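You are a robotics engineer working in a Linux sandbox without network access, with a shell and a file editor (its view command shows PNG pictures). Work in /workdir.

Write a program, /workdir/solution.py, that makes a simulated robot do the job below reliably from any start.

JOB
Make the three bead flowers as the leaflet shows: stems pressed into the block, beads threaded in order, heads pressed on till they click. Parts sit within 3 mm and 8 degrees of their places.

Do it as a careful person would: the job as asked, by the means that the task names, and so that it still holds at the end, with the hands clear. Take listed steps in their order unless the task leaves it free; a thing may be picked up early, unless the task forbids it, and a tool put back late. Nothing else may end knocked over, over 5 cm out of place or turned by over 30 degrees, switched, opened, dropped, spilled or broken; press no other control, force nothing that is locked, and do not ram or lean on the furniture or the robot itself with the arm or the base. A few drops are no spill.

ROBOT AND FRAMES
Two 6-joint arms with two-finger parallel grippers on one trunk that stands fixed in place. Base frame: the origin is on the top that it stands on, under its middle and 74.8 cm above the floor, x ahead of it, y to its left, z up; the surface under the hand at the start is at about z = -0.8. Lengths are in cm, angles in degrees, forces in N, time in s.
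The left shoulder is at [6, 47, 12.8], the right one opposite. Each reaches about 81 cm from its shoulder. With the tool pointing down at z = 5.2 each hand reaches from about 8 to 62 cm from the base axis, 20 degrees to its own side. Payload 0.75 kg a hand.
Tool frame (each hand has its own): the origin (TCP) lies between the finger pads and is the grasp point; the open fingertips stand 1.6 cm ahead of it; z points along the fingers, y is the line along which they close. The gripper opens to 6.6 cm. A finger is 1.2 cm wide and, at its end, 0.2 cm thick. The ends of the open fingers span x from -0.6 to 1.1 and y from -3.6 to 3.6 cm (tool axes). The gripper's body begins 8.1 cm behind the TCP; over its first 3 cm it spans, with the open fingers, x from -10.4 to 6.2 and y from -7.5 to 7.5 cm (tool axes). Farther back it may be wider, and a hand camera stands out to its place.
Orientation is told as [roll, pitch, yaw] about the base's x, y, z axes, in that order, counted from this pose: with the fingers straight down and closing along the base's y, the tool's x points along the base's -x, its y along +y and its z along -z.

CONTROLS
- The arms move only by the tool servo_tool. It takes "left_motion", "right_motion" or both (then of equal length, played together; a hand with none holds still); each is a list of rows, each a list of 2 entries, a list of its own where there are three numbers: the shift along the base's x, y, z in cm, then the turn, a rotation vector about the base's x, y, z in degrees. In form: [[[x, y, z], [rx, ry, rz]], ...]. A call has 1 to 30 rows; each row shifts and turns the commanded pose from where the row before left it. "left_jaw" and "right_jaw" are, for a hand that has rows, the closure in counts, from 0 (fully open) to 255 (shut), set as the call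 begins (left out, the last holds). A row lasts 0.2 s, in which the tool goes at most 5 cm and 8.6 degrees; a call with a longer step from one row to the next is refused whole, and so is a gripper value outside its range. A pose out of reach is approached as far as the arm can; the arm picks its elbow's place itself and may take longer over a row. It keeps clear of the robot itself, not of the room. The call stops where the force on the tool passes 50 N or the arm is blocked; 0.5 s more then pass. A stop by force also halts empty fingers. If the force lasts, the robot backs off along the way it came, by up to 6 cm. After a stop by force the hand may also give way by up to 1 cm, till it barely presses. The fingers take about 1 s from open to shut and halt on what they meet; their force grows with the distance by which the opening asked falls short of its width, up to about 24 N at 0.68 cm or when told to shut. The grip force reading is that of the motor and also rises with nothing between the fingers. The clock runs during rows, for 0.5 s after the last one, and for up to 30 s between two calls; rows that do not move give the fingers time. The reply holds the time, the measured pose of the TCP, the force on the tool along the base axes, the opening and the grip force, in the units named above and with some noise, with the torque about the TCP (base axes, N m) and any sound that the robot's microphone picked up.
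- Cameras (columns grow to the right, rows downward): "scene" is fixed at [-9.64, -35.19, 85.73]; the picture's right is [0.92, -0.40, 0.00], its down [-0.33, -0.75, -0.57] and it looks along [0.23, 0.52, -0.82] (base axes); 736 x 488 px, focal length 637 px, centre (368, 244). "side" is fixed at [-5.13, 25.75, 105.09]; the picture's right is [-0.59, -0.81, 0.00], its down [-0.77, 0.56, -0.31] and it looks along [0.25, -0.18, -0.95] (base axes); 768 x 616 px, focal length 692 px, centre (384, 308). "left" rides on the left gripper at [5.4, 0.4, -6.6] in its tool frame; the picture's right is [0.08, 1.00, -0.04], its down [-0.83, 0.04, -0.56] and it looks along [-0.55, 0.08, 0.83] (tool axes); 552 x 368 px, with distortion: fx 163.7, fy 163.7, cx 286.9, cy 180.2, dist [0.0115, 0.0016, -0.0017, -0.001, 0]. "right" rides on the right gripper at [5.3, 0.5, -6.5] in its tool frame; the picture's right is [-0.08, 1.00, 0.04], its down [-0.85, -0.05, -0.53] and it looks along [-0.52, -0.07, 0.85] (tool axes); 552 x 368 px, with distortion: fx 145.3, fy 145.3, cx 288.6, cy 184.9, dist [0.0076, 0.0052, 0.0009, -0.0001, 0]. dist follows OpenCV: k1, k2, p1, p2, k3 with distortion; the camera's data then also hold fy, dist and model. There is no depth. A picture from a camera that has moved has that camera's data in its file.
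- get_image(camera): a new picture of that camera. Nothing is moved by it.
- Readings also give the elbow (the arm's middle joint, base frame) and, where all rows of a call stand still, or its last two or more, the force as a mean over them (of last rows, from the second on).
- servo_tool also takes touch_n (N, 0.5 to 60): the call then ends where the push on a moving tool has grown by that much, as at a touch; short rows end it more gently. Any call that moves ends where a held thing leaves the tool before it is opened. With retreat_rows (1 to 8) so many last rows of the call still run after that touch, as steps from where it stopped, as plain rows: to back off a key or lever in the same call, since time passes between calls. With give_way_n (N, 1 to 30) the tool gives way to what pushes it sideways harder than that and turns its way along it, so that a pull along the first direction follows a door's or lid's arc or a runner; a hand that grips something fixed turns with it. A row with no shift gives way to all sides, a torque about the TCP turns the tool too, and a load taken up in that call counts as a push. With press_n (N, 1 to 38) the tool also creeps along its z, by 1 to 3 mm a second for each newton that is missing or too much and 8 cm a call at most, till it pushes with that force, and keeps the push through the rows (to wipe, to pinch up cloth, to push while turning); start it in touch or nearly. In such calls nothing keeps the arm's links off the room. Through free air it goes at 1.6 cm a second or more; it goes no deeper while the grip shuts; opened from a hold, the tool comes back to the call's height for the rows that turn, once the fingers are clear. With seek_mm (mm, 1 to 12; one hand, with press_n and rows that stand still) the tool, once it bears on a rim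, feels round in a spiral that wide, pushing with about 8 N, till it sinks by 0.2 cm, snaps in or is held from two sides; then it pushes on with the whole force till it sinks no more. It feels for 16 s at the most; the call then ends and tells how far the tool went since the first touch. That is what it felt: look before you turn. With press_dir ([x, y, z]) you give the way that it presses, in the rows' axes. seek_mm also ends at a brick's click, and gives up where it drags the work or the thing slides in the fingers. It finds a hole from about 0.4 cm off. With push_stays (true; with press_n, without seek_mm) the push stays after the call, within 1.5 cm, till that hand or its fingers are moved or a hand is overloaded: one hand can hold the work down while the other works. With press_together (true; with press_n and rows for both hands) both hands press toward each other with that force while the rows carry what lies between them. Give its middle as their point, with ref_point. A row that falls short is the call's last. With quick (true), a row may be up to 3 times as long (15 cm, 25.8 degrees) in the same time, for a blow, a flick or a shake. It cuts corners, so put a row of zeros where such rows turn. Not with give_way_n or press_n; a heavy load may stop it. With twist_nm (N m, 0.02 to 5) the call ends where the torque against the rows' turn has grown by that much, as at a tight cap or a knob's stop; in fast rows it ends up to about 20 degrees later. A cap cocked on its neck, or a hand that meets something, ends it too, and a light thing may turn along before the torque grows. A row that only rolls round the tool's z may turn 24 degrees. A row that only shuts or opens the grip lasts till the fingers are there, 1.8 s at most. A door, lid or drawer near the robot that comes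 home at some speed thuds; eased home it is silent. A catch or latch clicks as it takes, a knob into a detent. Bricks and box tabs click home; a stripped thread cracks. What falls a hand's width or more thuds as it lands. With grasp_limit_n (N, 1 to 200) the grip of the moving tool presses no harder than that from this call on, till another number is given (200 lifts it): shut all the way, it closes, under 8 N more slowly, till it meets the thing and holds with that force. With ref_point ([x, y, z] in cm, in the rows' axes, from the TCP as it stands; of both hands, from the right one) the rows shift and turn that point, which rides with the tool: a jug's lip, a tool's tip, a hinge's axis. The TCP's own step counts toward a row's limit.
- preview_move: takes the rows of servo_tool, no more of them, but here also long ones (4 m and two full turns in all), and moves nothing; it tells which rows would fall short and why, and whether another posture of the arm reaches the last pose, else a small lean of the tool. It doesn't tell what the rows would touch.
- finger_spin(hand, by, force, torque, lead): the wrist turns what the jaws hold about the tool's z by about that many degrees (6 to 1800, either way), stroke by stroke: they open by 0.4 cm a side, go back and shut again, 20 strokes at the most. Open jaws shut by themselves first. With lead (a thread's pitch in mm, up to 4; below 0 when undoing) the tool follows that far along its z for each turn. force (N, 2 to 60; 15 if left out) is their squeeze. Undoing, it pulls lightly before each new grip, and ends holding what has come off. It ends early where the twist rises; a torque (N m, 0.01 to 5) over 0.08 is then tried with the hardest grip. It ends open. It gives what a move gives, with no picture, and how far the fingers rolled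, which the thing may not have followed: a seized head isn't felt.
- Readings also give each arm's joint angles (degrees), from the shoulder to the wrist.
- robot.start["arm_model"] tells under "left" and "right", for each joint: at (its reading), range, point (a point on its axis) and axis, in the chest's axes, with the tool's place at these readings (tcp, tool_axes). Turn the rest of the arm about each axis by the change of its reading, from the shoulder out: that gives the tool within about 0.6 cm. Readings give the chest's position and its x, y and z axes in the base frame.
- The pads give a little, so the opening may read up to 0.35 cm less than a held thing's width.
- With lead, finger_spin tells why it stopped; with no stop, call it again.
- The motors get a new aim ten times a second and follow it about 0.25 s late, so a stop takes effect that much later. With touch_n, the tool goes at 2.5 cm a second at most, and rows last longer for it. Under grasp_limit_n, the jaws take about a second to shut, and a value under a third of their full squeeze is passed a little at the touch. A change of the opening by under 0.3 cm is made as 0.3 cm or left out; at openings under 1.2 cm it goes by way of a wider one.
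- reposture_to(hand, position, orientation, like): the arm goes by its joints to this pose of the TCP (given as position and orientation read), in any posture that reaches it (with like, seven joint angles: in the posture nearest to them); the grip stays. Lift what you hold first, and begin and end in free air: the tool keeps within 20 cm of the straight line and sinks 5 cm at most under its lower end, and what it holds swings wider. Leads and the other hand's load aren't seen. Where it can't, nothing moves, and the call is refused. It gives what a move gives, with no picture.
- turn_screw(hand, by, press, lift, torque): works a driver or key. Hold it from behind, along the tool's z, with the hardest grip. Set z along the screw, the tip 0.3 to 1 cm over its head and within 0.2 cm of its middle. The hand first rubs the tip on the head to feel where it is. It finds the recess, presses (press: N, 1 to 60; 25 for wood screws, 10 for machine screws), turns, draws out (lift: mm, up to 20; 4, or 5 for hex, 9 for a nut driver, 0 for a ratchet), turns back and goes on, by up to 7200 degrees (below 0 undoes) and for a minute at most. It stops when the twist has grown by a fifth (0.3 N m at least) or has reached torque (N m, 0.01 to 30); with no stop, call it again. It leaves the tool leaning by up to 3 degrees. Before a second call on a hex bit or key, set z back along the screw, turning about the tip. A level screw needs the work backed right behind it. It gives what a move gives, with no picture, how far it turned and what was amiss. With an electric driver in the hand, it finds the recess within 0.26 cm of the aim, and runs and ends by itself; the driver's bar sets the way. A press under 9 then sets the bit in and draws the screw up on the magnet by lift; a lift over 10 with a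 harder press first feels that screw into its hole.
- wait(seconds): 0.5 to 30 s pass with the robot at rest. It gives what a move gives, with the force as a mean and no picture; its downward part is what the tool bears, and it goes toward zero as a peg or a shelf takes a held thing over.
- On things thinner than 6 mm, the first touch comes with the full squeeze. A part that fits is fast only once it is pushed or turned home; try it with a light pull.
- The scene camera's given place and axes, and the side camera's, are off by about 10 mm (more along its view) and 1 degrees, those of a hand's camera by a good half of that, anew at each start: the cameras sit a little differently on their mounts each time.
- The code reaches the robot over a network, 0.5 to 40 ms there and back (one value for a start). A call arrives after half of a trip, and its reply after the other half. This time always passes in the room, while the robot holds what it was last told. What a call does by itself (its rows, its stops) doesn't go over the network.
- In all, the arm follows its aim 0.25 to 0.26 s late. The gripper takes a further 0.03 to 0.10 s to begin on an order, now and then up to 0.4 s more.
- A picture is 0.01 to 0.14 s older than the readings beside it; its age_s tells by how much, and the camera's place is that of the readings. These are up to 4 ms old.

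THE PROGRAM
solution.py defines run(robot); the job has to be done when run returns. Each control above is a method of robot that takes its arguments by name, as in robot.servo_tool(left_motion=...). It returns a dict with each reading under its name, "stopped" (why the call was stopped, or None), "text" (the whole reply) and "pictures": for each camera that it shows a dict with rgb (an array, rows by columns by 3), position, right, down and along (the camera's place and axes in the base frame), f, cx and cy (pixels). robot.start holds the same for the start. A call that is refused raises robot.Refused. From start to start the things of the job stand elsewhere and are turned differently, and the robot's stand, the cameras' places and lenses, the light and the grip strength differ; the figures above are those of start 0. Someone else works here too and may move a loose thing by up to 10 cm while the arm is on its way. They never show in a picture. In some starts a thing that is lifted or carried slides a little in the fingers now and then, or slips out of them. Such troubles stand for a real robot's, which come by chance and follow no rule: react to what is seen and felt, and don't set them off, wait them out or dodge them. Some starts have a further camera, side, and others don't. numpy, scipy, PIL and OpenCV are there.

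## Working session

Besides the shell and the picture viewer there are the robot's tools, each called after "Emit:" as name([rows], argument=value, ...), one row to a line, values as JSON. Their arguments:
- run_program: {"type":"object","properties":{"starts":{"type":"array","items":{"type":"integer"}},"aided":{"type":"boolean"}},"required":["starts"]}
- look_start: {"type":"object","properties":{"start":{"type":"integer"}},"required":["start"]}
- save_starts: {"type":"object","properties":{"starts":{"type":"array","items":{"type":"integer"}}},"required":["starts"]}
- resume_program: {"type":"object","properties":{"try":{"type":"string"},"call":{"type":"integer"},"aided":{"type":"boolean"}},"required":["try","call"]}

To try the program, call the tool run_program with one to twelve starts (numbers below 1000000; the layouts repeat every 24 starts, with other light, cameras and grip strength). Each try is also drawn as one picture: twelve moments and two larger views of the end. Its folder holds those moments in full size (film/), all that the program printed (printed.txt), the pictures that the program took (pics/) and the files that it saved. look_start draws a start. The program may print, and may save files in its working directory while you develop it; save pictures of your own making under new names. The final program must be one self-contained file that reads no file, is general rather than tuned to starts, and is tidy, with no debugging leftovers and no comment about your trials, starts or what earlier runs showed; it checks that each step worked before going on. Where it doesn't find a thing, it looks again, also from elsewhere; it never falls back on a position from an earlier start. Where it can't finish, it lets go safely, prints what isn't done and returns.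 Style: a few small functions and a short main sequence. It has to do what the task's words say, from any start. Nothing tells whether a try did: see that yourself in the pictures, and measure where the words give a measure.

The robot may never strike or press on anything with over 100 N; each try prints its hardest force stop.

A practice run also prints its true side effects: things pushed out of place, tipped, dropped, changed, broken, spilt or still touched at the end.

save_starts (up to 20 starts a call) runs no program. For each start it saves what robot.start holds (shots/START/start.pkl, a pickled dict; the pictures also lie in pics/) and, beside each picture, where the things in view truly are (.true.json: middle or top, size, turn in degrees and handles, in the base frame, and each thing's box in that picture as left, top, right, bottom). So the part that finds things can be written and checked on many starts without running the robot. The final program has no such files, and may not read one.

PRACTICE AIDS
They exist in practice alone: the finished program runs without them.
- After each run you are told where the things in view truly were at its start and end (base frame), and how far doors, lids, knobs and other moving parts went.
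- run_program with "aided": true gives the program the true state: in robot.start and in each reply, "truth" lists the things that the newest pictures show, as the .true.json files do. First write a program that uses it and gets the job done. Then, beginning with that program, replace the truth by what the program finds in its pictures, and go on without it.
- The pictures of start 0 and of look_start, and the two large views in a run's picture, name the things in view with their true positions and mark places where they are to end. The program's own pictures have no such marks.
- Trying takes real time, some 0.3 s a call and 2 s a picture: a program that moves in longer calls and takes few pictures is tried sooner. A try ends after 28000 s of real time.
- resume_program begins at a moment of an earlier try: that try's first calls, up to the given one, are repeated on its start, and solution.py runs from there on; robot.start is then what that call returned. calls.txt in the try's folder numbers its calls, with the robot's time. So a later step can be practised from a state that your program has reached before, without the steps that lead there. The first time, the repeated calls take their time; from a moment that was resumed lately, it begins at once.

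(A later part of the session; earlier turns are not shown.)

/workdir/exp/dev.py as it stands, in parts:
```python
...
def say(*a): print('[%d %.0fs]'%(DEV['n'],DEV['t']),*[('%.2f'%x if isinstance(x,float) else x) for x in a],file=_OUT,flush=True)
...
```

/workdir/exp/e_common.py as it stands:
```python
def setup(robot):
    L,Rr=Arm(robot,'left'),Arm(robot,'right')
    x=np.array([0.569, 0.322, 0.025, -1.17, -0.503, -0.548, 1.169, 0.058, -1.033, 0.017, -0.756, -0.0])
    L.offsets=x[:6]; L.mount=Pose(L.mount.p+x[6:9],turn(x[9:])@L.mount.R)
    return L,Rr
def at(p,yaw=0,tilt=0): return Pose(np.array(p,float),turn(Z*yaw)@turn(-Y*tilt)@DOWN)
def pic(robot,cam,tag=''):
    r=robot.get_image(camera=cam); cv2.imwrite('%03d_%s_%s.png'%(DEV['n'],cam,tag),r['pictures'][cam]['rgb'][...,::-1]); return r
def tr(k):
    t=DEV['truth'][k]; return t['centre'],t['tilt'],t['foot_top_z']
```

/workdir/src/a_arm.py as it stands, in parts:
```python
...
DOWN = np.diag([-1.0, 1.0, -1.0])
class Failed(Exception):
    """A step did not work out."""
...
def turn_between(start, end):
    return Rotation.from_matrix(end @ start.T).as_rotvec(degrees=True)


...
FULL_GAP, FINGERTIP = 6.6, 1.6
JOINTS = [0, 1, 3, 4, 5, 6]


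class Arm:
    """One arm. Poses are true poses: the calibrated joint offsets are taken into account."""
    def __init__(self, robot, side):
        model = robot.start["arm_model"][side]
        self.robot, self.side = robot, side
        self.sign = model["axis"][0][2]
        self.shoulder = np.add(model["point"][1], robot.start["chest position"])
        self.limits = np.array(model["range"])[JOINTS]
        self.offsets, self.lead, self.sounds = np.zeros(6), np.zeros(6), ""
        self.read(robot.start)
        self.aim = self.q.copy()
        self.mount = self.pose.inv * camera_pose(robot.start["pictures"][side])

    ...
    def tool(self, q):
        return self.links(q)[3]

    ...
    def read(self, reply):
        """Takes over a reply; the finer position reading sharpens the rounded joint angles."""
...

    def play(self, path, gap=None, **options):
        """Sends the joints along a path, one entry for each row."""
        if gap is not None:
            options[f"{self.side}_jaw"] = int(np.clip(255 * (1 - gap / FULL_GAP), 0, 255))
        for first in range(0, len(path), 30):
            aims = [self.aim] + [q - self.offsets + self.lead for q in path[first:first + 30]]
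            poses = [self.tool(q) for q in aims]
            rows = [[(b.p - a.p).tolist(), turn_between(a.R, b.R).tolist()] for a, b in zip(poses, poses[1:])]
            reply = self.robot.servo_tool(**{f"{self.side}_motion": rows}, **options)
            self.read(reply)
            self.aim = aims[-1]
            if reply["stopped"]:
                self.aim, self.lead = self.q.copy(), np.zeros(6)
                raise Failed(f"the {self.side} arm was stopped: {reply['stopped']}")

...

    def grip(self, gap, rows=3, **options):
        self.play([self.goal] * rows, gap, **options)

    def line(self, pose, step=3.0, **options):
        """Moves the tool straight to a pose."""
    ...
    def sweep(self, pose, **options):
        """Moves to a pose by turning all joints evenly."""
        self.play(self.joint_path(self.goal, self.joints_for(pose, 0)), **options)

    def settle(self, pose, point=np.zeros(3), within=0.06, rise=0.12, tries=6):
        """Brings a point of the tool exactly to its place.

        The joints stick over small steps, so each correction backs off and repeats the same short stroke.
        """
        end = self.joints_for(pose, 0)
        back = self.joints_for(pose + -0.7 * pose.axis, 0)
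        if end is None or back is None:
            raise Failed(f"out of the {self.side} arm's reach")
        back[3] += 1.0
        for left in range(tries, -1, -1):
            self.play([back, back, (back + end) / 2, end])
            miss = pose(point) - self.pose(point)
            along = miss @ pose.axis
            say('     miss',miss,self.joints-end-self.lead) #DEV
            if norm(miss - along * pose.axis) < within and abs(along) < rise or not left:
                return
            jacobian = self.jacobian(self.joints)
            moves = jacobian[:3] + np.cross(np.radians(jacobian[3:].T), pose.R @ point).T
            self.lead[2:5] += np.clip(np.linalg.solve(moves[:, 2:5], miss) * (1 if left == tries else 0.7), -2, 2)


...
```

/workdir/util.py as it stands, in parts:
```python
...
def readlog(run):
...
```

```bash
cd /workdir && cat src/b_view.py && cat exp/dev.py exp/e_common.py && cat util.py mont.py
```

```text
# ---------------------------------------------------------------- pictures

CHROMA_AXES = unit(np.array([[1, -1, 0], [1, 1, -2]])).T.astype(np.float32)
# Hue, usual saturation and hue tolerance in log-chroma space.
COLOURS = {"green": (147, 0.42, 45), "teal": (-152, 0.5, 35), "blue": (-112, 0.5, 35), "purple": (-55, 0.38, 38),
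           "pink": (-2, 0.26, 45), "red": (30, 0.95, 30), "orange": (61, 0.75, 30), "yellow": (85, 0.9, 26)}


class View:
    """A picture and the place that it was taken from."""

    def __init__(self, picture, arm=None, cast=np.zeros(2)):
        self.rgb, self.arm, self.cast = picture["rgb"], arm, cast
        self.size = np.array(self.rgb.shape[1::-1])
        self.focal = np.array([picture["f"], picture.get("fy", picture["f"])])
        self.middle = np.array([picture["cx"], picture["cy"]]) - 0.5
        self.dist = np.array(picture.get("dist", np.zeros(5)))
        self.pose, self.hidden = camera_pose(picture), np.zeros(self.rgb.shape[:2], np.uint8)
        if arm:
            self.q, self.gap = arm.q, arm.gap
            self.follow_arm()

    def follow_arm(self):
        """Places a hand camera by its arm's calibration and masks the fingers."""
        self.tool = self.arm.tool(self.q + self.arm.offsets)
        self.pose = self.tool * self.arm.mount
        self.hidden[:] = 0
        for piece in finger_pieces(self.gap):
            self.hide(self.tool(piece))

    def hide(self, points):
        pixels = np.clip(self.project(points, bend=False), -2000, 3000).astype(np.float32)
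        cv2.fillConvexPoly(self.hidden, np.round(8 * cv2.convexHull(pixels)).astype(np.int32), 1, shift=3)

    @property
    def logs(self):
        return np.log(cv2.GaussianBlur(self.rgb.astype(np.float32), (0, 0), 0.6) + 8)

    @property
    def light(self):
        return self.logs.mean(2)

    @property
    def chroma(self):
        return self.logs @ CHROMA_AXES - self.cast.astype(np.float32)

    def project(self, points, bend=True):
        local = (np.asarray(points) - self.pose.p) @ self.pose.R
        xy = local[..., :2] / np.maximum(local[..., 2:], 0.2)
        if bend:
            k1, k2, p1, p2 = self.dist[:4]
            x, y = np.clip(xy[..., 0], -3, 3), np.clip(xy[..., 1], -3, 3)
            r2 = np.minimum(x * x + y * y, 1.1 * np.sum((self.size / 2 / self.focal) ** 2))
            skew = np.stack([2 * p1 * x * y + p2 * (r2 + 2 * x * x), p1 * (r2 + 2 * y * y) + 2 * p2 * x * y], -1)
            xy = xy * (1 + k1 * r2 + k2 * r2 * r2)[..., None] + skew
        return xy * self.focal + self.middle

    def local_rays(self, pixels):
        matrix = np.r_[np.c_[np.diag(self.focal), self.middle], [Z]]
        xy = cv2.undistortPoints(np.array(pixels, float).reshape(-1, 1, 2), matrix, self.dist)[:, 0]
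        return unit(np.c_[xy, np.ones(len(xy))])

    def shows(self, pixels):
        return sample(self.hidden, pixels, outside=1) == 0

    def zoom(self, points):
        """Pixels for each cm at these points."""
        return self.focal[0] / norm(points - self.pose.p)


def sample(image, pixels, outside=0):
    """Interpolated image values at an array of pixel positions."""
    shape = pixels.shape[:-1]
    where = pixels.astype(np.float32).reshape(-1, shape[-1] if shape else 1, 2)
    values = cv2.remap(image, where, None, cv2.INTER_LINEAR, borderValue=outside)
    return values.reshape(shape + image.shape[2:])


def likeness(chroma, colour):
    """How well chroma values match a colour: 0 is not at all, 1 is fully."""
    if colour == "white":
        return np.clip(1.4 - norm(chroma - np.float32([0, -0.03])) / 0.16, 0, 1)
    hue, saturation, tolerance = COLOURS[colour]
    along, across = np.moveaxis(chroma @ turn(Z * hue)[:2, :2].astype(np.float32), -1, 0)
    off = np.degrees(np.arctan2(across, along)) / tolerance
    return np.clip(along / saturation, 0, 1.2) * np.clip(1 - off**2, 0, 1)


# ---------------------------------------------------------------- fitting outlines

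@dataclass
class Outline:
    """A convex piece of a thing, whose outline shows as an edge. A hole has no colour and faces one way."""
    points: np.ndarray
    colour: str = None
    faces: np.ndarray = None


def trace(view, pose, piece):
    """Evenly spaced points of a piece's outline in a view, with their pixels and outward normals."""
    pixels = view.project(pose(piece.points)).astype(np.float32)
    loop = cv2.convexHull(pixels, returnPoints=False)[:, 0]
    loop = np.r_[loop, loop[0]]
    steps = np.diff(pixels[loop], axis=0)
    way = np.r_[0, np.cumsum(norm(steps))]
    spots = np.linspace(0, way[-1], int(np.clip(way[-1] / 2, 14, 160)), endpoint=False)
    points = np.stack([np.interp(spots, way, column) for column in piece.points[loop].T], 1)
    along = unit(steps[np.clip(np.searchsorted(way, spots, "right") - 1, 0, len(steps) - 1)])
    return points, view.project(pose(points)), along[:, ::-1] * [1, -1]


def edges(view, pixels, normals, colour, reach):
    """Distance along each normal to the likeliest edge of a piece, and that edge's strength from 0 to 1."""
    steps = np.arange(-round(2 * reach) - 6, round(2 * reach) + 7) / 2
    lines = pixels[:, None] + normals[:, None] * steps[:, None]
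    rgb = view.rgb.astype(np.float32)
    beside = normals[:, None, ::-1] * [0.8, -0.8]
    profile = sum(sample(rgb, lines + k * beside) for k in (-1, 0, 1)) / 3
    slope = ndimage.gaussian_filter1d(profile, 1.3, axis=1, order=1)
    steep = np.hypot(slope.mean(2), 1.5 * norm(slope @ CHROMA_AXES))
    logs = np.log(ndimage.uniform_filter1d(profile, 3, axis=1) + 8)
    inner, outer = np.roll(logs, 3, 1), np.roll(logs, -3, 1)
    rise = (outer - inner).mean(2)
    if colour is None:
        strength = rise
    else:
        inside, outside = (likeness(side @ CHROMA_AXES - view.cast, colour) for side in (inner, outer))
        strength = np.maximum(inside - outside, 0) + inside * (1.5 if colour == "white" else 0.7) * abs(rise)
    peak = (steep >= np.roll(steep, 1, 1)) & (steep > np.roll(steep, -1, 1)) & (abs(steps) <= reach)
    strength = np.tanh(np.maximum(strength, 0) / 0.4) * peak * view.shows(lines)
    rows, best = np.arange(len(pixels)), np.argmax(strength * np.exp(-(steps / reach) ** 2), 1)
    a, b, c = steep[rows, best - 1], steep[rows, best], steep[rows, best + 1]
    return steps[best] + np.clip(0.25 * (a - c) / np.minimum(a - 2 * b + c, -1e-6), -0.3, 0.3), strength[rows, best]


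def fit(views, model, spread, reach=0.5):
    """Fits outlines to the edges in some views.

    model(x, view) lists (pose, outline) pairs for the unknowns x, which are expected within spread of zero.
    Returns x and the share of the visible outline that lies on an edge.
    """
    spread = np.array(spread, float)
    x, support = np.zeros(len(spread)), 0.0
    for shrink in (1, 1, 0.7, 0.5, 0.3, 0.2, 0.1, 0.1):
        slopes, misses, strengths, reaches = [], [], [], []
        for view in views:
            nudged = [model(x + nudge, view) for nudge in np.diag(0.01 * spread)]
            for index, (pose, piece) in enumerate(model(x, view)):
                middle = pose(piece.points.mean(0))
                if piece.faces is not None and angle(pose.R @ piece.faces, view.pose.p - middle) > 72:
                    continue
                points, pixels, normals = trace(view, pose, piece)
                seen = view.shows(pixels + normals)
                if seen.sum() < 5:
                    continue
                points, pixels, normals = points[seen], pixels[seen], normals[seen]
                span = max(1.5, shrink * reach * view.zoom(middle))
                miss, strength = edges(view, pixels, normals, piece.colour, span)
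                slopes.append(np.stack([100 * np.sum((view.project(other[index][0](points)) - pixels) * normals, 1)
                                        for other in nudged], 1))
                misses.append(miss), strengths.append(strength), reaches.append(np.full(len(miss), span))
        if not slopes:
            return x, 0.0
        slopes, misses, strengths, reaches = map(np.concatenate, (slopes, misses, strengths, reaches))
        step, weights = np.zeros(len(x)), strengths / reaches
        for _ in range(4):
            step = np.linalg.lstsq(np.r_[slopes * weights[:, None], np.eye(len(x))],
                                   np.r_[misses * weights, -x / spread], rcond=None)[0]
            weights = strengths / reaches / np.sqrt(1 + (4 * (misses - slopes @ step) / reaches) ** 2)
        x = x + step * spread
        support = np.mean((abs(misses - slopes @ step) < 0.9) * np.minimum(2 * strengths, 1))
    return x, support


def finger_pieces(gap):
    """Convex pieces of both fingers in the tool frame."""
    sections = [(1.6, -0.6, 0.6, 0.2), (-1.5, -1.9, 1.35, 1.7), (-3.6, -2.7, 2.1, 2.6), (-6.8, -2.4, 2.1, 2.6)]
    return [np.array([[x, side * (gap / 2 + y), z] for z, low, high, thick in pair for x in (low, high) for y in (0, thick)])
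            for side in (-1, 1) for pair in zip(sections, sections[1:])]


def lathe(profile, count=24):
    """Points of a solid of revolution with the given (radius, height) profile."""
    return np.concatenate([radius * circle(count) + height * Z for radius, height in profile])


# ---- development logging
import pickle as _pk, time as _tm, traceback as _tb
np.set_printoptions(precision=2,suppress=True,linewidth=190)
_OUT=open('out.txt','w'); LOG=[]; DEV={'n':0,'t':0,'truth':None}
def say(*a): print('[%d %.0fs]'%(DEV['n'],DEV['t']),*[('%.2f'%x if isinstance(x,float) else x) for x in a],file=_OUT,flush=True)
class Logged:
    def __init__(s,robot):
        s._r=robot; s.start=robot.start; s.Refused=robot.Refused; s._f=open('log.pkl','wb'); s._keep('start',{},robot.start)
    def _keep(s,name,k,r):
        r=dict(r); r['pictures']={c:dict(p,rgb=cv2.imencode('.png',p['rgb'])[1]) for c,p in r['pictures'].items()}
        _pk.dump((name,k,r),s._f); s._f.flush(); DEV['t']=r.get('time',DEV['t']); DEV['truth']=r.get('truth',DEV['truth']); DEV['last']=r
    def __getattr__(s,name):
        def call(**k):
            r=getattr(s._r,name)(**k); DEV['n']+=1; s._keep(name,k,r)
            odd={a:b for a,b in r.items() if b and not a.startswith(('left_','right_','chest','left joints','right joints')) and a not in('text','time','pictures','truth','taken')}
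            if odd: say('   !!',odd)
            return r
        return call
_run=run
def run(robot):
    t=_tm.time()
    try: _run(Logged(robot))
    except BaseException: say(_tb.format_exc()); raise
    finally: say('real time',_tm.time()-t,'cpu',_tm.process_time())
def setup(robot):
    L,Rr=Arm(robot,'left'),Arm(robot,'right')
    x=np.array([0.569, 0.322, 0.025, -1.17, -0.503, -0.548, 1.169, 0.058, -1.033, 0.017, -0.756, -0.0])
    L.offsets=x[:6]; L.mount=Pose(L.mount.p+x[6:9],turn(x[9:])@L.mount.R)
    return L,Rr
def at(p,yaw=0,tilt=0): return Pose(np.array(p,float),turn(Z*yaw)@turn(-Y*tilt)@DOWN)
def pic(robot,cam,tag=''):
    r=robot.get_image(camera=cam); cv2.imwrite('%03d_%s_%s.png'%(DEV['n'],cam,tag),r['pictures'][cam]['rgb'][...,::-1]); return r
def tr(k):
    t=DEV['truth'][k]; return t['centre'],t['tilt'],t['foot_top_z']
import json,pickle,glob,cv2,numpy as np
from mont import mont
def load(i): return pickle.load(open(f'shots/{i}/start.pkl','rb'))
def truth(i): return json.load(open(f'shots/{i}/pics/000_scene.true.json'))['things']
def proj(p,X):
    d=np.asarray(X,float)-p['position']; z=d@p['along']
    return np.stack([p['cx']+p['f']*(d@p['right'])/z,p['cy']+p['f']*(d@p['down'])/z],-1)
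def top(p,z,res=0.2,x=(-15,80),y=(-35,85)):
    xs=np.arange(x[1],x[0],-res); ys=np.arange(y[1],y[0],-res)
    X=np.stack(list(np.meshgrid(xs,ys,indexing='ij'))+[np.full((len(xs),len(ys)),z)],-1)
    uv=proj(p,X).astype(np.float32)
    return cv2.remap(p['rgb'][...,::-1].copy(),uv[...,0],uv[...,1],cv2.INTER_LINEAR)
def readlog(run):
    if not '/' in str(run): run=sorted(glob.glob(f'runs/{run}*'))[0]
    out=[]
    with open(run+'/log.pkl','rb') as f:
        while True:
            try: n,k,r=pickle.load(f)
            except Exception: break
            for p in r['pictures'].values(): p['rgb']=cv2.imdecode(p['rgb'],1)
            out.append((n,k,r))
    return out
np.set_printoptions(precision=2,suppress=True,linewidth=190)
import sys,cv2,numpy as np
def mont(files,out,cols=3,scale=1.0,label=True):
    ims=[cv2.imread(f) if isinstance(f,str) else f for f in files]
    ims=[cv2.resize(i,None,fx=scale,fy=scale,interpolation=cv2.INTER_AREA if scale<1 else cv2.INTER_CUBIC) for i in ims]
    h=max(i.shape[0] for i in ims);w=max(i.shape[1] for i in ims)
    rows=(len(ims)+cols-1)//cols
    M=np.zeros((rows*h,cols*w,3),np.uint8)
    for k,i in enumerate(ims):
        M[k//cols*h:k//cols*h+i.shape[0],k%cols*w:k%cols*w+i.shape[1]]=i
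        if label and isinstance(files[k],str): cv2.putText(M,files[k][-28:],(k%cols*w+3,k//cols*h+14),0,0.45,(0,0,255),1)
    cv2.imwrite(out,M)
if __name__=='__main__':
    mont(sys.argv[4:],sys.argv[1],int(sys.argv[2]),float(sys.argv[3]))
```

```bash
cd /workdir && cat exp/cal.py && cat exp/old.py && sed -n '/^def setup/,$p' solution.py | head -80 && ls start0/pics runs/007_start2 && cat runs/007_start2/out.txt | tail -60
```

```text
import sys,pickle,cv2,time,numpy as np
sys.path.insert(0,'.')
from scipy.spatial.transform import Rotation as Rot
from scipy.optimize import least_squares
exec(open('exp/base.py').read().split('OUT=')[0])
from util import truth,mont
class A: pass
def q_of(r):
    a=A();a.side='left';Arm.read(a,r);return qread(a)
for run in sys.argv[1:]:
    L=[e for e in pickle.load(open(run+'/log.pkl','rb')) if e['kind']=='pic' and e['cam']=='left']
    P=[e['pic'] for e in L];Q=np.array([q_of(e['r']) for e in L])
    G=np.array([cv2.cvtColor(p['rgb'],cv2.COLOR_RGB2GRAY) for p in P])
    mask=cv2.erode((np.percentile(G,80,axis=0)>110).astype(np.uint8),np.ones((9,9)))
    sift=cv2.SIFT_create(contrastThreshold=0.015,enable_precise_upscale=True);F=[]
    for p,g in zip(P,G):
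        k,d=sift.detectAndCompute(g,mask)
        K=np.array([[p['f'],0,p['cx']-.5],[0,p['fy'],p['cy']-.5],[0,0,1]])
        keep=[i for i,a in enumerate(k) if a.size<12]
        x=cv2.undistortPoints(np.array([k[i].pt for i in keep])[:,None],K,p['dist'])[:,0];x=np.c_[x,np.ones(len(x))]
        d=d[keep];F.append((x,np.sqrt(d/d.sum(1,keepdims=True))))
    I=[];U=[];V=[]
    for i in range(len(P)):
        for j in range(i):
            S=F[i][1]@F[j][1].T;b=S.argmax(1);s=np.sort(S,1)[:,-2:];D=np.sqrt(np.maximum(2-2*s,0))
            a=np.where((D[:,1]<0.75*D[:,0])&(S.argmax(0)[b]==np.arange(len(b))))[0]
            I+=[(i,j)]*len(a);U+=list(F[i][0][a]);V+=list(F[j][0][b[a]])
    I,U,V=map(np.array,(I,U,V))
    p,R=fk(Q[0])[:2];m0=(P[0]['position']-p)@R;M0=Rot.from_matrix(R.T@np.stack([P[0][k] for k in('right','down','along')],1)).as_matrix()
    def cams(x):
        C=[];RR=[]
        for q in Q:
            p,R=fk(q+x[:6])[:2];C.append(p+R@(m0+x[6:9]));RR.append(R@Rot.from_rotvec(x[9:12],degrees=True).as_matrix()@M0)
        return np.array(C),np.array(RR)
    un=lambda v:v/np.linalg.norm(v,axis=-1,keepdims=True)
    def rays(x,s):
        C,RR=cams(x);g=lambda u:un(u*[1+x[12]/100,1+x[12]/100,1]+[x[13]/170,x[14]/170,0])
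        return C[I[s,0]],C[I[s,1]],np.einsum('nij,nj->ni',RR[I[s,0]],g(U[s])),np.einsum('nij,nj->ni',RR[I[s,1]],g(V[s]))
    def epi(x,s):
        a,b,u,v=rays(x,s);t=un(a-b)
        return 170*(np.cross(u,v)*t).sum(1)/np.sqrt((np.cross(u,t)**2).sum(1)+(np.cross(v,t)**2).sum(1))
    def solve(s,intr=1e-3):
        x=np.zeros(15);sig=np.r_[[3]*6,[.4]*3,[.5]*3,[intr]*3]
        for sc in (8,4,2,1,.5,.5,.5):
            r=epi(x,s);w=1/(1+(r/sc)**2)/sc
            J=np.stack([(epi(x+d,s)-r)/1e-3 for d in np.eye(15)*1e-3],1)
            for k in range(3):
                dx=-np.linalg.lstsq(np.r_[J*w[:,None],np.diag(1/sig)],np.r_[r*w,x/sig],rcond=None)[0];w=1/(1+((r+J@dx)/sc)**2)/sc
            x=x+dx
        return x
    al=np.ones(len(I),bool);print('intr',solve(al,1));x=solve(al);print(len(I),(abs(epi(x,al))<.5).sum(),x)
    a,b,u,v=rays(x,abs(epi(x,al))<.4);n=np.cross(u,v);t=(np.cross(b-a,v)*n).sum(1)/(n*n).sum(1);X=(a+u*t[:,None])[(np.linalg.norm(n,axis=1)>.3)&(t>0)]
    T=truth(int(run.split('start')[1])%24);z=T[0]['foot_top_z'][0]
    t=X[(abs(X[:,2]-z)<5)&(X[:,0]<50)&(X[:,0]>0)&(abs(X[:,1]-10)<40)];D=np.c_[t[:,:2]-[30,15],np.ones(len(t))]
    rng=np.random.default_rng(0);best=max((np.linalg.lstsq(D[k],t[k,2],rcond=None)[0] for k in rng.integers(0,len(t),(2000,3))),key=lambda a:(abs(D@a-t[:,2])<.1).sum()-(D@a-t[:,2]>.3).sum())
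    pl=least_squares(lambda a:D@a-t[:,2],best,loss='cauchy',f_scale=.03).x;print('plane',np.degrees(pl[:2]),pl[2],z,(abs(D@pl-t[:,2])<.1).sum(),len(t))
    for k in range(5):
        sub=rng.choice(len(P),10,replace=False);s=np.isin(I,sub).all(1);y=solve(s);print(s.sum(),(y-x)[:12])
    C,RR=cams(x);ims=[]
    for i in (2,5,14):
        im=cv2.resize(P[i]['rgb'][...,::-1],None,fx=1,fy=1)
        for o in T:
            y=(np.array(o['centre'])-C[i])@RR[i]
            if y[2]>3: cv2.circle(im,(int(P[i]['cx']+P[i]['f']*y[0]/y[2]),int(P[i]['cy']+P[i]['f']*y[1]/y[2])),2,(0,0,255),-1)
        ims.append(im)
    mont(ims,'tmp/'+run[-2:]+'.png',3)
    obs=[]
    for i,p in enumerate(P):
        hsv=cv2.cvtColor(p['rgb'],cv2.COLOR_RGB2HSV)
        for ks,(h0,h1) in (((1,5,12),(35,70)),((4,11),(125,160)),((9,),(75,100))):
            n,lab,st,cen=cv2.connectedComponentsWithStats(((hsv[...,0]>h0)&(hsv[...,0]<h1)&(hsv[...,1]>90)).astype(np.uint8))
            for k in ks:
                y=(np.array(T[k]['centre'])-C[i])@RR[i];uv=np.array([p['cx'],p['cy']])+p['f']*y[:2]/y[2]
                for m in range(1,n):
                    if y[2]>3 and np.linalg.norm(cen[m]-uv)<2.5*p['f']/y[2] and st[m,4]>2.5*(p['f']/y[2])**2:
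                        M=cv2.moments(cv2.convexHull(np.argwhere(lab==m)[:,::-1].astype(np.int32)));K=np.array([[p['f'],0,p['cx']-.5],[0,p['fy'],p['cy']-.5],[0,0,1]])
                        obs.append((i,k,*cv2.undistortPoints(np.array([[[M['m10']/M['m00'],M['m01']/M['m00']]]]),K,p['dist'])[0,0]))
    obs=np.array(obs);ii,kk=obs[:,0].astype(int),obs[:,1].astype(int);TX=np.array([o['centre'] for o in T]);s=abs(epi(x,al))<1
    def res(x):
        C,RR=cams(x);y=np.einsum('nji,nj->ni',RR[ii],TX[kk]-C[ii]);return np.r_[170*(y[:,:2]/y[:,2:]-obs[:,2:]).ravel(),.5*epi(np.r_[x,0,0,0],s),x[11]]
    o=least_squares(res,x[:12],loss='soft_l1');print('FULL',list(np.round(o.x,3).astype(float).tolist()),np.median(abs(o.fun[:2*len(obs)])),len(obs))
import sys;sys.path.insert(0,'.')
from util import *
exec(open('src/a_arm.py').read()+open('src/b_view.py').read())
CAL={2:[0.569, 0.322, 0.025, -1.17, -0.503, -0.548, 1.169, 0.058, -1.033, 0.017, -0.756, -0.0],12:[-2.304, -0.214, 0.505, 5.886, -0.202, 1.908, -0.235, 0.084, 0.308, -0.256, 0.073, -0.0]}
def oldviews(n):
    class Rb: start=load(n)
    A=Arm(Rb,'left');x=np.array(CAL[n]);A.offsets=x[:6];A.mount=Pose(A.mount.p+x[6:9],turn(x[9:])@A.mount.R);V=[]
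    for e in pickle.load(open(f'runs/004_start{n}/log.pkl','rb')):
        if e['kind']=='pic' and e['cam']=='left': A.read(e['r']);V.append(View(e['pic'],A))
    g=lattice(np.arange(22,44),np.arange(0,40),[-.5]);c=np.median(np.concatenate([sample(v.chroma,v.project(g))[v.shows(v.project(g))] for v in V]),0)
    for v in V:v.cast=c
    return A,V,truth(n)
def draw(v,items,c,half=2.5,size=200):
    u=v.project(c);h=half*v.zoom(c)*1.3;k=size/2/h
    im=cv2.warpAffine(v.rgb[...,::-1].copy(),np.array([[k,0,size/2-k*u[0]],[0,k,size/2-k*u[1]]]),(size,size),flags=cv2.INTER_CUBIC)
    for pose,piece in items:
        for p in trace(v,pose,piece)[1]: cv2.circle(im,tuple(np.round(((p-u)*k+size/2)*8).astype(int)),7,(0,0,255) if v.shows(p) else (255,0,0),-1,16,3)
    return im
def setup(robot):
    L,Rr=Arm(robot,'left'),Arm(robot,'right')
    x=np.array([0.569, 0.322, 0.025, -1.17, -0.503, -0.548, 1.169, 0.058, -1.033, 0.017, -0.756, -0.0])
    L.offsets=x[:6]; L.mount=Pose(L.mount.p+x[6:9],turn(x[9:])@L.mount.R)
    return L,Rr
def at(p,yaw=0,tilt=0): return Pose(np.array(p,float),turn(Z*yaw)@turn(-Y*tilt)@DOWN)
def pic(robot,cam,tag=''):
    r=robot.get_image(camera=cam); cv2.imwrite('%03d_%s_%s.png'%(DEV['n'],cam,tag),r['pictures'][cam]['rgb'][...,::-1]); return r
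def tr(k):
    t=DEV['truth'][k]; return t['centre'],t['tilt'],t['foot_top_z']
def run(robot):
    L,Rr=setup(robot)
    Rr.sweep(at([32,-42,24]))
    L.sweep(at([28,40,22]))
    s=np.array([28.1,45.75,9.6])
    g=at(s-[0,0,1.2],-15)
    L.sweep(g+5*Z,gap=3)
    L.line(g+Z); L.settle(g,within=0,tries=5)
    L.grip(0)
    for dz in (.5,1,1.5,2,3): L.line(g+dz*Z,.3); say(L.pose.p-g.p,L.force,tr(13),tr(15))
    L.line(g+11*Z)
    foot=np.array([0,0,8.2])
    ring=np.array([29.8,7.4,2.9])-6.75*np.array([np.cos(np.radians(86)),np.sin(np.radians(86)),0])
    h=at(ring+8.2*Z,-50)
    L.sweep(at([26,8,25],-20))
    Rr.sweep(at([24,3,17],70,52)); pic(robot,'right','tip')
    Rr.sweep(at([32,-42,24])); L.sweep(h+8*Z)
    L.line(h+1.5*Z,2); L.settle(h+.6*Z,foot,within=0,tries=6); pic(robot,'left','ring'); say(tr(13))
    for dz in np.arange(0.2,-7.5,-.5):
        L.line(h+dz*Z,.3); say(dz,L.pose(foot)-ring,L.pose.axis,tr(13),L.force,L.joints-L.goal)
        if L.force[2]>30: break
    pic(robot,'left','in')
    L.line(L.pose+.3*Z); L.grip(3); L.line(h+6*Z); pic(robot,'left','done'); say(tr(13),tr(0))
    top=np.array(tr(13)[0][:2]+[tr(13)[2][1]])
    # bead
    g=at([21.7,13.3,1.6],-50); L.sweep(g+12*Z,gap=4.2); L.line(g+5*Z); pic(robot,'left','bead'); L.line(g+Z); L.settle(g,tries=2); pic(robot,'left','bead'); L.grip(0,grasp_limit_n=12); say(L.gap,tr(10))
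    L.line(g+14*Z); pic(robot,'left','held'); c=L.pose.inv(tr(10)[0]); say(L.gap,tr(10),c)
    mouth=c+[0,0,1.1]
    for off in (.5,.4,.3,.2,.1):
        h=at([0,0,0],-50); h=h+(top+[off,0,0]-h(mouth))
        L.line(h+1.2*Z); L.settle(h+.3*Z,mouth,tries=3); pic(robot,'left','over')
        L.line(h+-1.2*Z,.3); say(off,L.pose(mouth)-top,L.force,tr(10),tr(13))
        if L.pose(mouth)[2]<top[2]-.7: break
    L.line(h+-5*Z,1); say(L.force,tr(10),tr(13)); pic(robot,'left','thr'); L.grip(3.6); L.line(h+3*Z); pic(robot,'left','done'); say(tr(10),tr(13),tr(0))
    # head
    g=at([40,3.2,2.6],-50); L.sweep(g+14*Z,gap=6.6); L.line(g+5*Z); pic(robot,'left','head'); L.line(g+Z); L.settle(g,tries=2); pic(robot,'left','head'); L.grip(0,grasp_limit_n=200); say(L.gap,tr(14))
    L.line(g+14*Z); pic(robot,'left','held'); c=L.pose.inv(tr(14)[0]); say(L.gap,tr(14),c)
    L.sweep(at([26,8,27],-20))
    Rr.sweep(at([23,0,19],70,70)); pic(robot,'right','under')
    Rr.sweep(at([32,-42,24]))
    mouth=c+[0,0,1.5]
    for off in (.4,.3,.2,.1,0):
        h=at([0,0,0],-50); h=h+(top+[off,0,0]-h(mouth))
        if off==.4: L.sweep(h+4*Z)
        L.line(h+1.2*Z); L.settle(h+.3*Z,mouth,tries=3)
        L.line(h+-1.2*Z,.3); say(off,L.pose(mouth)-top,L.force,tr(14),tr(13))
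    for dz in np.arange(-1.7,-7.5,-.5):
        L.line(h+dz*Z,.3); say(dz,L.pose(mouth)-top,L.pose.axis,tr(14),tr(13),L.force,L.joints-L.goal)
        if L.force[2]>30: break
    L.line(L.pose+.3*Z); L.grip(6.6); L.line(h+6*Z); pic(robot,'left','done'); say(tr(14),tr(13),tr(0))


# ---- development logging
import pickle as _pk, time as _tm, traceback as _tb
np.set_printoptions(precision=2,suppress=True,linewidth=190)
_OUT=open('out.txt','w'); LOG=[]; DEV={'n':0,'t':0,'truth':None}
def say(*a): print('[%d %.0fs]'%(DEV['n'],DEV['t']),*[('%.2f'%x if isinstance(x,float) else x) for x in a],file=_OUT,flush=True)
class Logged:
    def __init__(s,robot):
        s._r=robot; s.start=robot.start; s.Refused=robot.Refused; s._f=open('log.pkl','wb'); s._keep('start',{},robot.start)
    def _keep(s,name,k,r):
        r=dict(r); r['pictures']={c:dict(p,rgb=cv2.imencode('.png',p['rgb'])[1]) for c,p in r['pictures'].items()}
        _pk.dump((name,k,r),s._f); s._f.flush(); DEV['t']=r.get('time',DEV['t']); DEV['truth']=r.get('truth',DEV['truth']); DEV['last']=r
    def __getattr__(s,name):
        def call(**k):
            r=getattr(s._r,name)(**k); DEV['n']+=1; s._keep(name,k,r)
            odd={a:b for a,b in r.items() if b and not a.startswith(('left_','right_','chest','left joints','right joints')) and a not in('text','time','pictures','truth','taken')}
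            if odd: say('   !!',odd)
            return r
        return call
runs/007_start2:
020_right_tip.png
031_left_ring.png
045_left_in.png
049_left_done.png
052_left_bead.png
057_left_bead.png
060_left_held.png
calls.txt
film
film.png
log.pkl
out.txt
pics
printed.txt
solution.py

start0/pics:
000_left.json
000_left.png
000_right.json
000_right.png
000_scene.json
000_scene.png
000_side.json
000_side.png
[5 8s]      miss [ 0.13  0.01 -0.6 ] [-1.12 -1.24 -0.27  1.45  1.11 -1.7 ]
[6 9s]      miss [ 0.29 -0.14 -0.01] [-1.17 -1.38 -0.17  1.08  1.19 -1.52]
[7 11s]      miss [0.11 0.07 0.03] [-1.18 -1.25 -0.2   1.47  1.26 -1.71]
[8 12s]      miss [-0.02  0.04 -0.01] [-1.18 -1.29 -0.2   1.54  1.1  -1.69]
[9 13s]      miss [ 0.05  0.01 -0.02] [-1.18 -1.34 -0.18  1.55  1.24 -1.71]
[10 15s]      miss [-0.04  0.09  0.01] [-1.   -1.3  -0.18  1.59  1.06 -1.68]
[12 17s] [-0.35 -0.   -0.07] [-0.9 -0.4 -3.1] ([27.7, 45.7, 4.9], 1, [0.2, 9.6]) ([39.9, 42.9, 7.3], 1, [0.2, 14.4])
[13 18s] [-0.44 -0.01  0.33] [ 0.2 -0.4 -4.2] ([27.6, 45.7, 5.3], 1, [0.6, 10.0]) ([39.8, 43.1, 7.3], 0, [0.2, 14.4])
[14 19s] [-0.42  0.01  0.73] [ 1.3  0.1 -3.2] ([27.6, 45.7, 5.7], 1, [1.0, 10.4]) ([39.8, 43.1, 7.3], 0, [0.2, 14.4])
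[15 20s] [-0.43 -0.02  1.24] [ 0.2 -0.7 -3.3] ([27.6, 45.7, 6.2], 1, [1.5, 10.9]) ([39.8, 43.1, 7.3], 0, [0.2, 14.4])
[16 21s] [-0.44  0.    2.21] [-0.3 -0.7 -3.5] ([27.6, 45.7, 7.2], 1, [2.5, 11.9]) ([39.7, 43.1, 7.3], 0, [0.2, 14.4])
[24 37s]      miss [-0.05  0.55  0.6 ] [-0.38 -0.69  1.05  1.15 -0.55 -0.21]
[25 38s]      miss [-0.19 -0.09  0.02] [-0.4  -0.73  1.14  0.75 -0.31 -0.29]
[26 40s]      miss [0.05 0.12 0.14] [-0.39 -0.71  1.38  1.06 -0.74 -0.27]
[27 41s]      miss [ 0.01 -0.03 -0.14] [-0.39 -0.54  0.74  0.98  0.   -0.29]
[28 42s]      miss [-0.08  0.04  0.15] [-0.39 -0.52  1.08  0.89 -0.53 -0.3 ]
[29 44s]      miss [ 0.02 -0.07  0.08] [-0.37 -0.54  1.18  0.86 -0.44 -0.28]
[30 45s]      miss [ 0.04 -0.02  0.11] [-0.37 -0.53  1.32  0.93 -0.57 -0.29]
[31 45s] ([29.3, 0.7, 8.1], 3, [3.3, 12.8])
[32 46s] 0.20 [-0.01  0.02  0.16] [-0.01 -0.01 -1.  ] ([29.3, 0.7, 7.7], 3, [3.0, 12.5]) [ 2.  -2.2  2. ] [-0.4  -0.6   1.13  0.74 -1.   -0.31]
[33 47s] -0.30 [ 0.01 -0.03  0.01] [-0.01 -0.02 -1.  ] ([29.3, 0.7, 7.6], 3, [2.9, 12.3]) [ 3.1 -4.8  9.4] [-0.39 -0.76  0.74  0.73 -0.62 -0.27]
[34 48s] -0.80 [ 0.14 -0.27 -0.01] [ 0.   -0.03 -1.  ] ([29.4, 0.6, 7.6], 5, [2.9, 12.3]) [ 1.9 -3.2 12. ] [-0.35 -1.1   0.4   0.65 -0.67 -0.26]
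[35 49s] -1.30 [ 0.2  -0.36 -0.01] [ 0.01 -0.04 -1.  ] ([29.4, 0.6, 7.6], 5, [2.9, 12.3]) [ 2.1 -1.7 14. ] [-0.37 -1.71  0.52  0.67 -0.79 -0.29]
[36 50s] -1.80 [ 0.43 -0.62 -0.05] [ 0.01 -0.05 -1.  ] ([29.5, 0.5, 7.6], 7, [2.9, 12.3]) [ 2.7 -3.  16.3] [-0.39 -1.95  0.07  0.52 -0.86 -0.3 ]
[37 51s] -2.30 [ 0.56 -0.78 -0.07] [ 0.02 -0.06 -1.  ] ([29.6, 0.4, 7.6], 8, [2.9, 12.3]) [ 3.  -2.5 18.1] [-0.44 -2.47  0.09  0.53 -1.07 -0.3 ]
[38 52s] -2.80 [ 0.75 -1.01 -0.11] [ 0.03 -0.07 -1.  ] ([29.7, 0.3, 7.6], 10, [2.9, 12.3]) [ 3.9 -4.5 21. ] [-0.47 -2.82 -0.14  0.46 -1.22 -0.28]
[39 52s] -3.30 [ 1.03 -1.33 -0.19] [ 0.03 -0.08 -1.  ] ([29.8, 0.2, 7.5], 12, [2.8, 12.2]) [ 4.7 -6.2 24.4] [-0.57 -3.08 -0.44  0.45 -1.56 -0.3 ]
[40 54s] -3.80 [ 1.23 -1.53 -0.25] [ 0.04 -0.09 -1.  ] ([29.9, 0.1, 7.5], 14, [2.8, 12.2]) [ 5.  -6.6 25.4] [-0.64 -3.33 -0.8   0.41 -1.55 -0.3 ]
[41 54s] -4.30 [ 1.51 -1.84 -0.37] [ 0.05 -0.1  -0.99] ([30.1, -0.1, 7.5], 17, [2.8, 12.1]) [ 7.5 -9.2 27.5] [-0.73 -3.59 -1.03  0.35 -1.96 -0.31]
[42 55s] -4.80 [ 1.68 -2.01 -0.46] [ 0.05 -0.11 -0.99] ([30.2, -0.2, 7.4], 19, [2.8, 12.0]) [ 7.1 -9.1 28.4] [-0.8  -3.89 -1.22  0.36 -2.01 -0.27]
[43 56s] -5.30 [ 1.94 -2.29 -0.62] [ 0.06 -0.12 -0.99] ([30.4, -0.3, 7.3], 22, [2.8, 11.9]) [  7.9 -11.2  29.4] [-0.9  -4.11 -1.4   0.35 -2.38 -0.29]
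[44 57s] -5.80 [ 2.1  -2.46 -0.73] [ 0.06 -0.13 -0.99] ([30.4, -0.4, 7.3], 23, [2.8, 11.8]) [  9.4 -10.6  30.6] [-0.96 -4.41 -1.58  0.33 -2.41 -0.29]
[49 61s] ([37.1, -4.0, -0.1], 90, [-0.5, 0.3]) ([29.8, 7.4, 1.2], 0, [-0.4, 2.9])
[54 66s]      miss [-0.13 -0.13 -0.62] [-0.59 -1.37  0.85  0.97  0.08 -0.9 ]
[55 68s]      miss [ 0.32 -0.31  0.06] [-0.56 -1.25  0.83  1.48  0.15 -0.93]
[56 69s]      miss [ 0.1  -0.18  0.09] [-0.6  -1.29  1.07  1.46 -0.06 -0.94]
[58 71s] 2.46 ([21.7, 13.3, 0.7], 0, [-0.4, 1.7])
[60 73s] 2.46 ([21.7, 13.3, 13.5], 1, [12.3, 14.6]) [-0.05 -0.15  0.69]
[60 73s] Traceback (most recent call last):
  File "solution.py", line 317, in run
    try: _run(Logged(robot))
         ~~~~^^^^^^^^^^^^^^^
  File "solution.py", line 274, in run
    L.line(h+1.2*Z); L.settle(h+.3*Z,mouth,tries=3); pic(robot,'left','over')
    ~~~~~~^^^^^^^^^
  File "solution.py", line 197, in line
    raise Failed(f"out of the {self.side} arm's reach")
<run_path>.Failed: out of the left arm's reach

[60 73s] real time 89.94 cpu 0.77
```

View /workdir/start0/pics/000_scene.png

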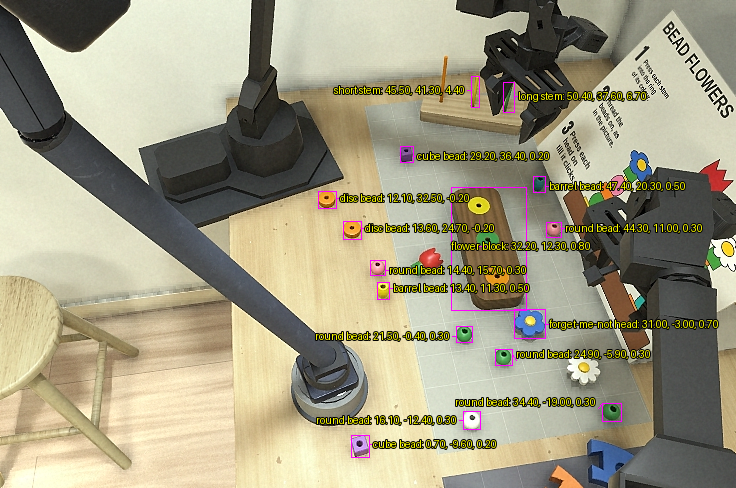

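```bash
cd /workdir && python3 - <<'E'
import re
s=open('src/a_arm.py').read()
s=s.replace('''JOINTS = [0, 1, 3, 4, 5, 6]
''','''JOINTS = [0, 1, 3, 4, 5, 6]
STIFFNESS = np.radians([43, 265, 227, 78, 37, 10]) * 100   # N cm for each degree
FRICTION = np.array([0.35, 0.45, 0.3, 0.05, 0.1, 0.1])     # degrees by which a joint trails its aim
''')
s=s.replace('''        self.aim = self.q.copy()
        self.mount =''','''        self.aim, self.goal, self.way = self.q, self.joints, np.zeros(6)
        self.mount =''')
a=s.index('    def play(');b=s.index('    def grip(')
s=s[:a]+'''    def sync(self):
        """Makes the pose that the motors aim at equal to the present one, and thereby known."""
        pose = self.tool(self.q)
        self.aim, self.goal, self.way = self.q, self.joints, np.zeros(6)
        self.read(self.robot.reposture_to(
            hand=self.side, position=pose.p.tolist(), like=np.insert(self.q, 2, 0).tolist(),
            orientation=Rotation.from_matrix(pose.R @ DOWN).as_euler("xyz", degrees=True).tolist()))

    def play(self, path, gap=None, **options):
        """Sends the joints along a path, one entry for each row."""
        if gap is not None:
            options[f"{self.side}_jaw"] = int(np.clip(255 * (1 - gap / FULL_GAP), 0, 255))
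        for first in range(0, len(path), 30):
            poses = [self.tool(self.aim)]
            for q in path[first:first + 30]:
                self.way = np.clip(self.way + (q - self.goal) / 0.04, -1, 1)
                self.goal, self.aim = q, q - self.offsets + self.lead + FRICTION * self.way
                poses.append(self.tool(self.aim))
            rows = [[(b.p - a.p).tolist(), turn_between(a.R, b.R).tolist()] for a, b in zip(poses, poses[1:])]
            reply = self.robot.servo_tool(**{f"{self.side}_motion": rows}, **options)
            self.read(reply)
            if reply["stopped"]:
                self.aim, self.goal = self.q, self.joints
                raise Failed(f"the {self.side} arm was stopped: {reply['stopped']}")

'''+s[b:]
s=s.replace("say('     miss',miss,self.joints-end-self.lead) #DEV","say('     miss',miss,self.joints-end,self.lead) #DEV")
s=s.replace('''            jacobian = self.jacobian(self.joints)
            moves''','''            if left == tries:
                self.lead += np.clip(end - self.joints, -2, 2)
                continue
            jacobian = self.jacobian(self.joints)
            moves''').replace("* (1 if left == tries else 0.7)","* 0.7")
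open('src/a_arm.py','w').write(s)
E
cat src/a_arm.py exp/e_common.py - exp/dev.py > solution.py <<'E'
def run(robot):
    L,Rr=setup(robot)
    q=L.q; L.sync(); say(DEV['last']['text']); say(L.q-q); Rr.sync()
    Rr.sweep(at([32,-42,24])); say(Rr.joints-Rr.goal,Rr.way)
    for p in ([28,10,22],[20,35,22],[28,40,22]):
        L.sweep(at(p)); say(L.joints-L.goal,L.way,L.joints)
    L.lead[2]=-.8
    s=np.array([28.1,45.75,9.6])
    g=at(s-[0,0,1.2],-15)
    L.sweep(g+5*Z,gap=3)
    L.line(g+Z); L.settle(g,within=0,tries=4)
    L.grip(0)
    for dz in (.5,1,2,3): L.line(g+dz*Z,.3); say(L.pose.p-g.p,L.joints-L.goal,L.force,tr(13),tr(15))
    L.line(g+11*Z)
    foot=np.array([0,0,8.2])
    ring=np.array([29.24,0.25,2.81])
    h=at(ring+8.2*Z,-50)
    L.sweep(h+8*Z)
    L.line(h+1.5*Z,2); L.settle(h+.6*Z,foot,within=0,tries=4); pic(robot,'left','ring'); say(tr(13),L.pose([0,0,3.5]),L.pose(foot))
    import pickle; pickle.dump((L.aim,L.goal,L.way,L.lead),open('arm.pkl','wb'))
E
```

```text
(no output)
```

Emit:
run_program(starts=[2], aided=true)

```text
start 2: the program crashed; ended at 8 s after 5 calls; force stops 0; side effects: none; picture: runs/008_start2/film.png
truly, at the start (base frame, cm): flower block middle [29.8, 7.4, 1.2], turned 86.0 degrees; round bead middle [48.0, 35.5, 0.7], turned 52.0 degrees; disc bead middle [28.9, 23.5, 0.2], turned -7.0 degrees; round bead middle [30.6, -21.9, 0.7], turned 121.0 degrees; cube bead middle [38.8, 23.1, 0.6], turned 108.0 degrees; round bead middle [30.4, -11.5, 0.7], turned -14.0 degrees; barrel bead middle [16.7, 21.7, 0.9], turned -62.0 degrees; disc bead middle [21.3, 26.8, 0.2], turned 8.0 degrees; round bead middle [12.1, 11.6, 0.7], turned -12.0 degrees; barrel bead middle [8.4, 0.5, 0.9], turned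 -136.0 degrees; round bead middle [21.7, 13.3, 0.7], turned 90.0 degrees; cube bead middle [37.9, 13.2, 0.6], turned -154.0 degrees; round bead middle [12.8, -14.5, 0.7], turned 177.0 degrees; short stem middle [28.1, 45.8, 4.9], turned 124.0 degrees; forget-me-not head middle [40.0, 3.2, 1.1], turned 86.0 degrees; long stem middle [40.5, 42.9, 7.3], turned -103.0 degrees
truly, at the end (base frame, cm): flower block middle [29.8, 7.4, 1.2], turned 86.0 degrees; round bead middle [48.0, 35.5, 0.7], turned 52.0 degrees; disc bead middle [28.9, 23.5, 0.2], turned -7.0 degrees; round bead middle [30.6, -21.9, 0.7], turned 121.0 degrees; cube bead middle [38.8, 23.1, 0.6], turned 108.0 degrees; round bead middle [30.4, -11.5, 0.7], turned -14.0 degrees; barrel bead middle [16.7, 21.7, 0.9], turned -62.0 degrees; disc bead middle [21.3, 26.8, 0.2], turned 8.0 degrees; round bead middle [12.1, 11.6, 0.7], turned -12.0 degrees; barrel bead middle [8.4, 0.5, 0.9], turned -136.0 degrees; round bead middle [21.7, 13.3, 0.7], turned 90.0 degrees; cube bead middle [37.9, 13.2, 0.6], turned -154.0 degrees; round bead middle [12.8, -14.5, 0.7], turned 177.0 degrees; short stem middle [28.1, 45.8, 4.9], turned 124.0 degrees; forget-me-not head middle [40.0, 3.2, 1.1], turned 86.0 degrees; long stem middle [40.5, 42.9, 7.3], turned -103.0 degrees
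Traceback (most recent call last):
  File "solution.py", line 298, in run
    try: _run(Logged(robot))
         ~~~~^^^^^^^^^^^^^^^
  File "solution.py", line 260, in run
    L.sweep(at(p)); say(L.joints-L.goal,L.way,L.joints)
    ~~~~~~~^^^^^^^
  File "solution.py", line 215, in sweep
    self.play(self.joint_path(self.goal, self.joints_for(pose, 0)), **options)
    ~~~~~~~~~^^^^^^^^^^^^^^^^^^^^^^^^^^^^^^^^^^^^^^^^^^^^^^^^^^^^^^^^^^^^^^^^^
  File "solution.py", line 194, in play
    raise Failed(f"the {self.side} arm was stopped: {reply['stopped']}")
<run_path>.Failed: the left arm was stopped: stopped in row 8 (left hand): the arm was blocked (upper arm on something outside); the commanded pose is now the measured one
```

```bash
cd /workdir && cat runs/008*/out.txt; ls runs/008*; tail -3 runs/008*/calls.txt | cut -c1-200
```

```text
[1 1s] time: 0.8
left_position: [28.87, 20.63, 31.19]
left_orientation: [1.1, 0.9, -0.2]
left_ft_force: [0.5, -0.1, 1.6]
left_wrist_torque: [0.0, 0.05, -0.02]
left_finger_gap: 6.59
left_grasp_force: 0.2
left_joint angles: [49.1, 1.3, 0.0, 72.2, 0.0, 107.9, 48.8]
left_elbow: [10.31, 42.0, 42.69]
right_position: [34.34, -7.01, 21.43]
right_orientation: [-0.9, 0.9, 0.5]
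right_ft_force: [0.9, 2.4, 1.5]
right_wrist_torque: [-0.05, 0.0, -0.01]
right_finger_gap: 6.59
right_grasp_force: 0.1
right_joint angles: [54.6, 29.5, 0.0, 50.2, 0.2, 101.6, 54.1]
right_elbow: [17.5, -30.68, 36.0]
chest position: [0.0, 0.02, 12.79]
chest axes: [[1.0, 0.0, 0.0], [0.0, 1.0, 0.0], [0.0, 0.0, 1.0]]
[1 1s] [ 0.02  0.23  0.12  0.02 -0.09  0.01]
[3 4s] [-0.15  0.78  0.11 -0.02  0.06  0.15] [-1. -1.  1. -1. -1. -1.]
[4 6s] [ 0.27  1.02  0.3  -0.1   0.29 -0.22] [ 1.  1.  1.  1. -1.  1.] [59.55 15.16 73.19 -0.1  93.26 59.06]
[5 8s]    !! {'stopped': 'stopped in row 8 (left hand): the arm was blocked (upper arm on something outside); the commanded pose is now the measured one', 'stops so far': 1, 'stopped in row 8 (left hand)': 'the arm was blocked (upper arm on something outside); the commanded pose is now the measured one'}
[5 8s] Traceback (most recent call last):
  File "solution.py", line 298, in run
    try: _run(Logged(robot))
         ~~~~^^^^^^^^^^^^^^^
  File "solution.py", line 260, in run
    L.sweep(at(p)); say(L.joints-L.goal,L.way,L.joints)
    ~~~~~~~^^^^^^^
  File "solution.py", line 215, in sweep
    self.play(self.joint_path(self.goal, self.joints_for(pose, 0)), **options)
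    ~~~~~~~~~^^^^^^^^^^^^^^^^^^^^^^^^^^^^^^^^^^^^^^^^^^^^^^^^^^^^^^^^^^^^^^^^^
  File "solution.py", line 194, in play
    raise Failed(f"the {self.side} arm was stopped: {reply['stopped']}")
<run_path>.Failed: the left arm was stopped: stopped in row 8 (left hand): the arm was blocked (upper arm on something outside); the commanded pose is now the measured one

[5 8s] real time 5.62 cpu 0.44
calls.txt
film
film.png
log.pkl
out.txt
pics
printed.txt
solution.py
3 4.3 s servo_tool
4 5.6 s servo_tool
5 8.0 s servo_tool
```

```bash
cd /workdir && python3 -c "
from util import *
L=readlog('008');print(L[-1][2]['text'])
"; ls runs/008*/film
```

```text
time: 8.0
left_position: [20.58, 33.58, 22.15]
left_orientation: [0.2, 1.9, 1.0]
left_ft_force: [-0.7, 2.3, -2.7]
left_wrist_torque: [0.03, -0.01, -0.05]
left_finger_gap: 6.59
left_grasp_force: 0.1
left_joint angles: [41.5, -29.6, 0.0, 119.0, 1.1, 92.1, 42.5]
left_elbow: [-1.21, 53.39, 41.8]
right_position: [32.06, -42.06, 23.5]
right_orientation: [-0.2, 1.0, -0.3]
right_ft_force: [-0.1, 0.7, 0.1]
right_wrist_torque: [-0.02, 0.08, -0.01]
right_finger_gap: 6.59
right_grasp_force: 0.1
right_joint angles: [10.7, -17.1, 0.0, 106.7, 0.0, 91.5, 11.0]
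right_elbow: [2.9, -47.59, 43.2]
left joints allow a turn about the tool's z of: [210.0, -130.0]
the left upper arm leant on something, up to 21 N
chest position: [0.0, 0.02, 12.79]
chest axes: [[1.0, 0.0001, 0.0], [-0.0001, 1.0, 0.0001], [0.0, -0.0001, 1.0]]
stops so far: 1
stopped in row 8 (left hand): the arm was blocked (upper arm on something outside); the commanded pose is now the measured one
00_0s.png
01_0s.png
02_0s.png
03_6s.png
04_6s.png
05_6s.png
06_6s.png
07_6s.png
08_6s.png
09_8s.png
10_8s.png
11_8s.png
```

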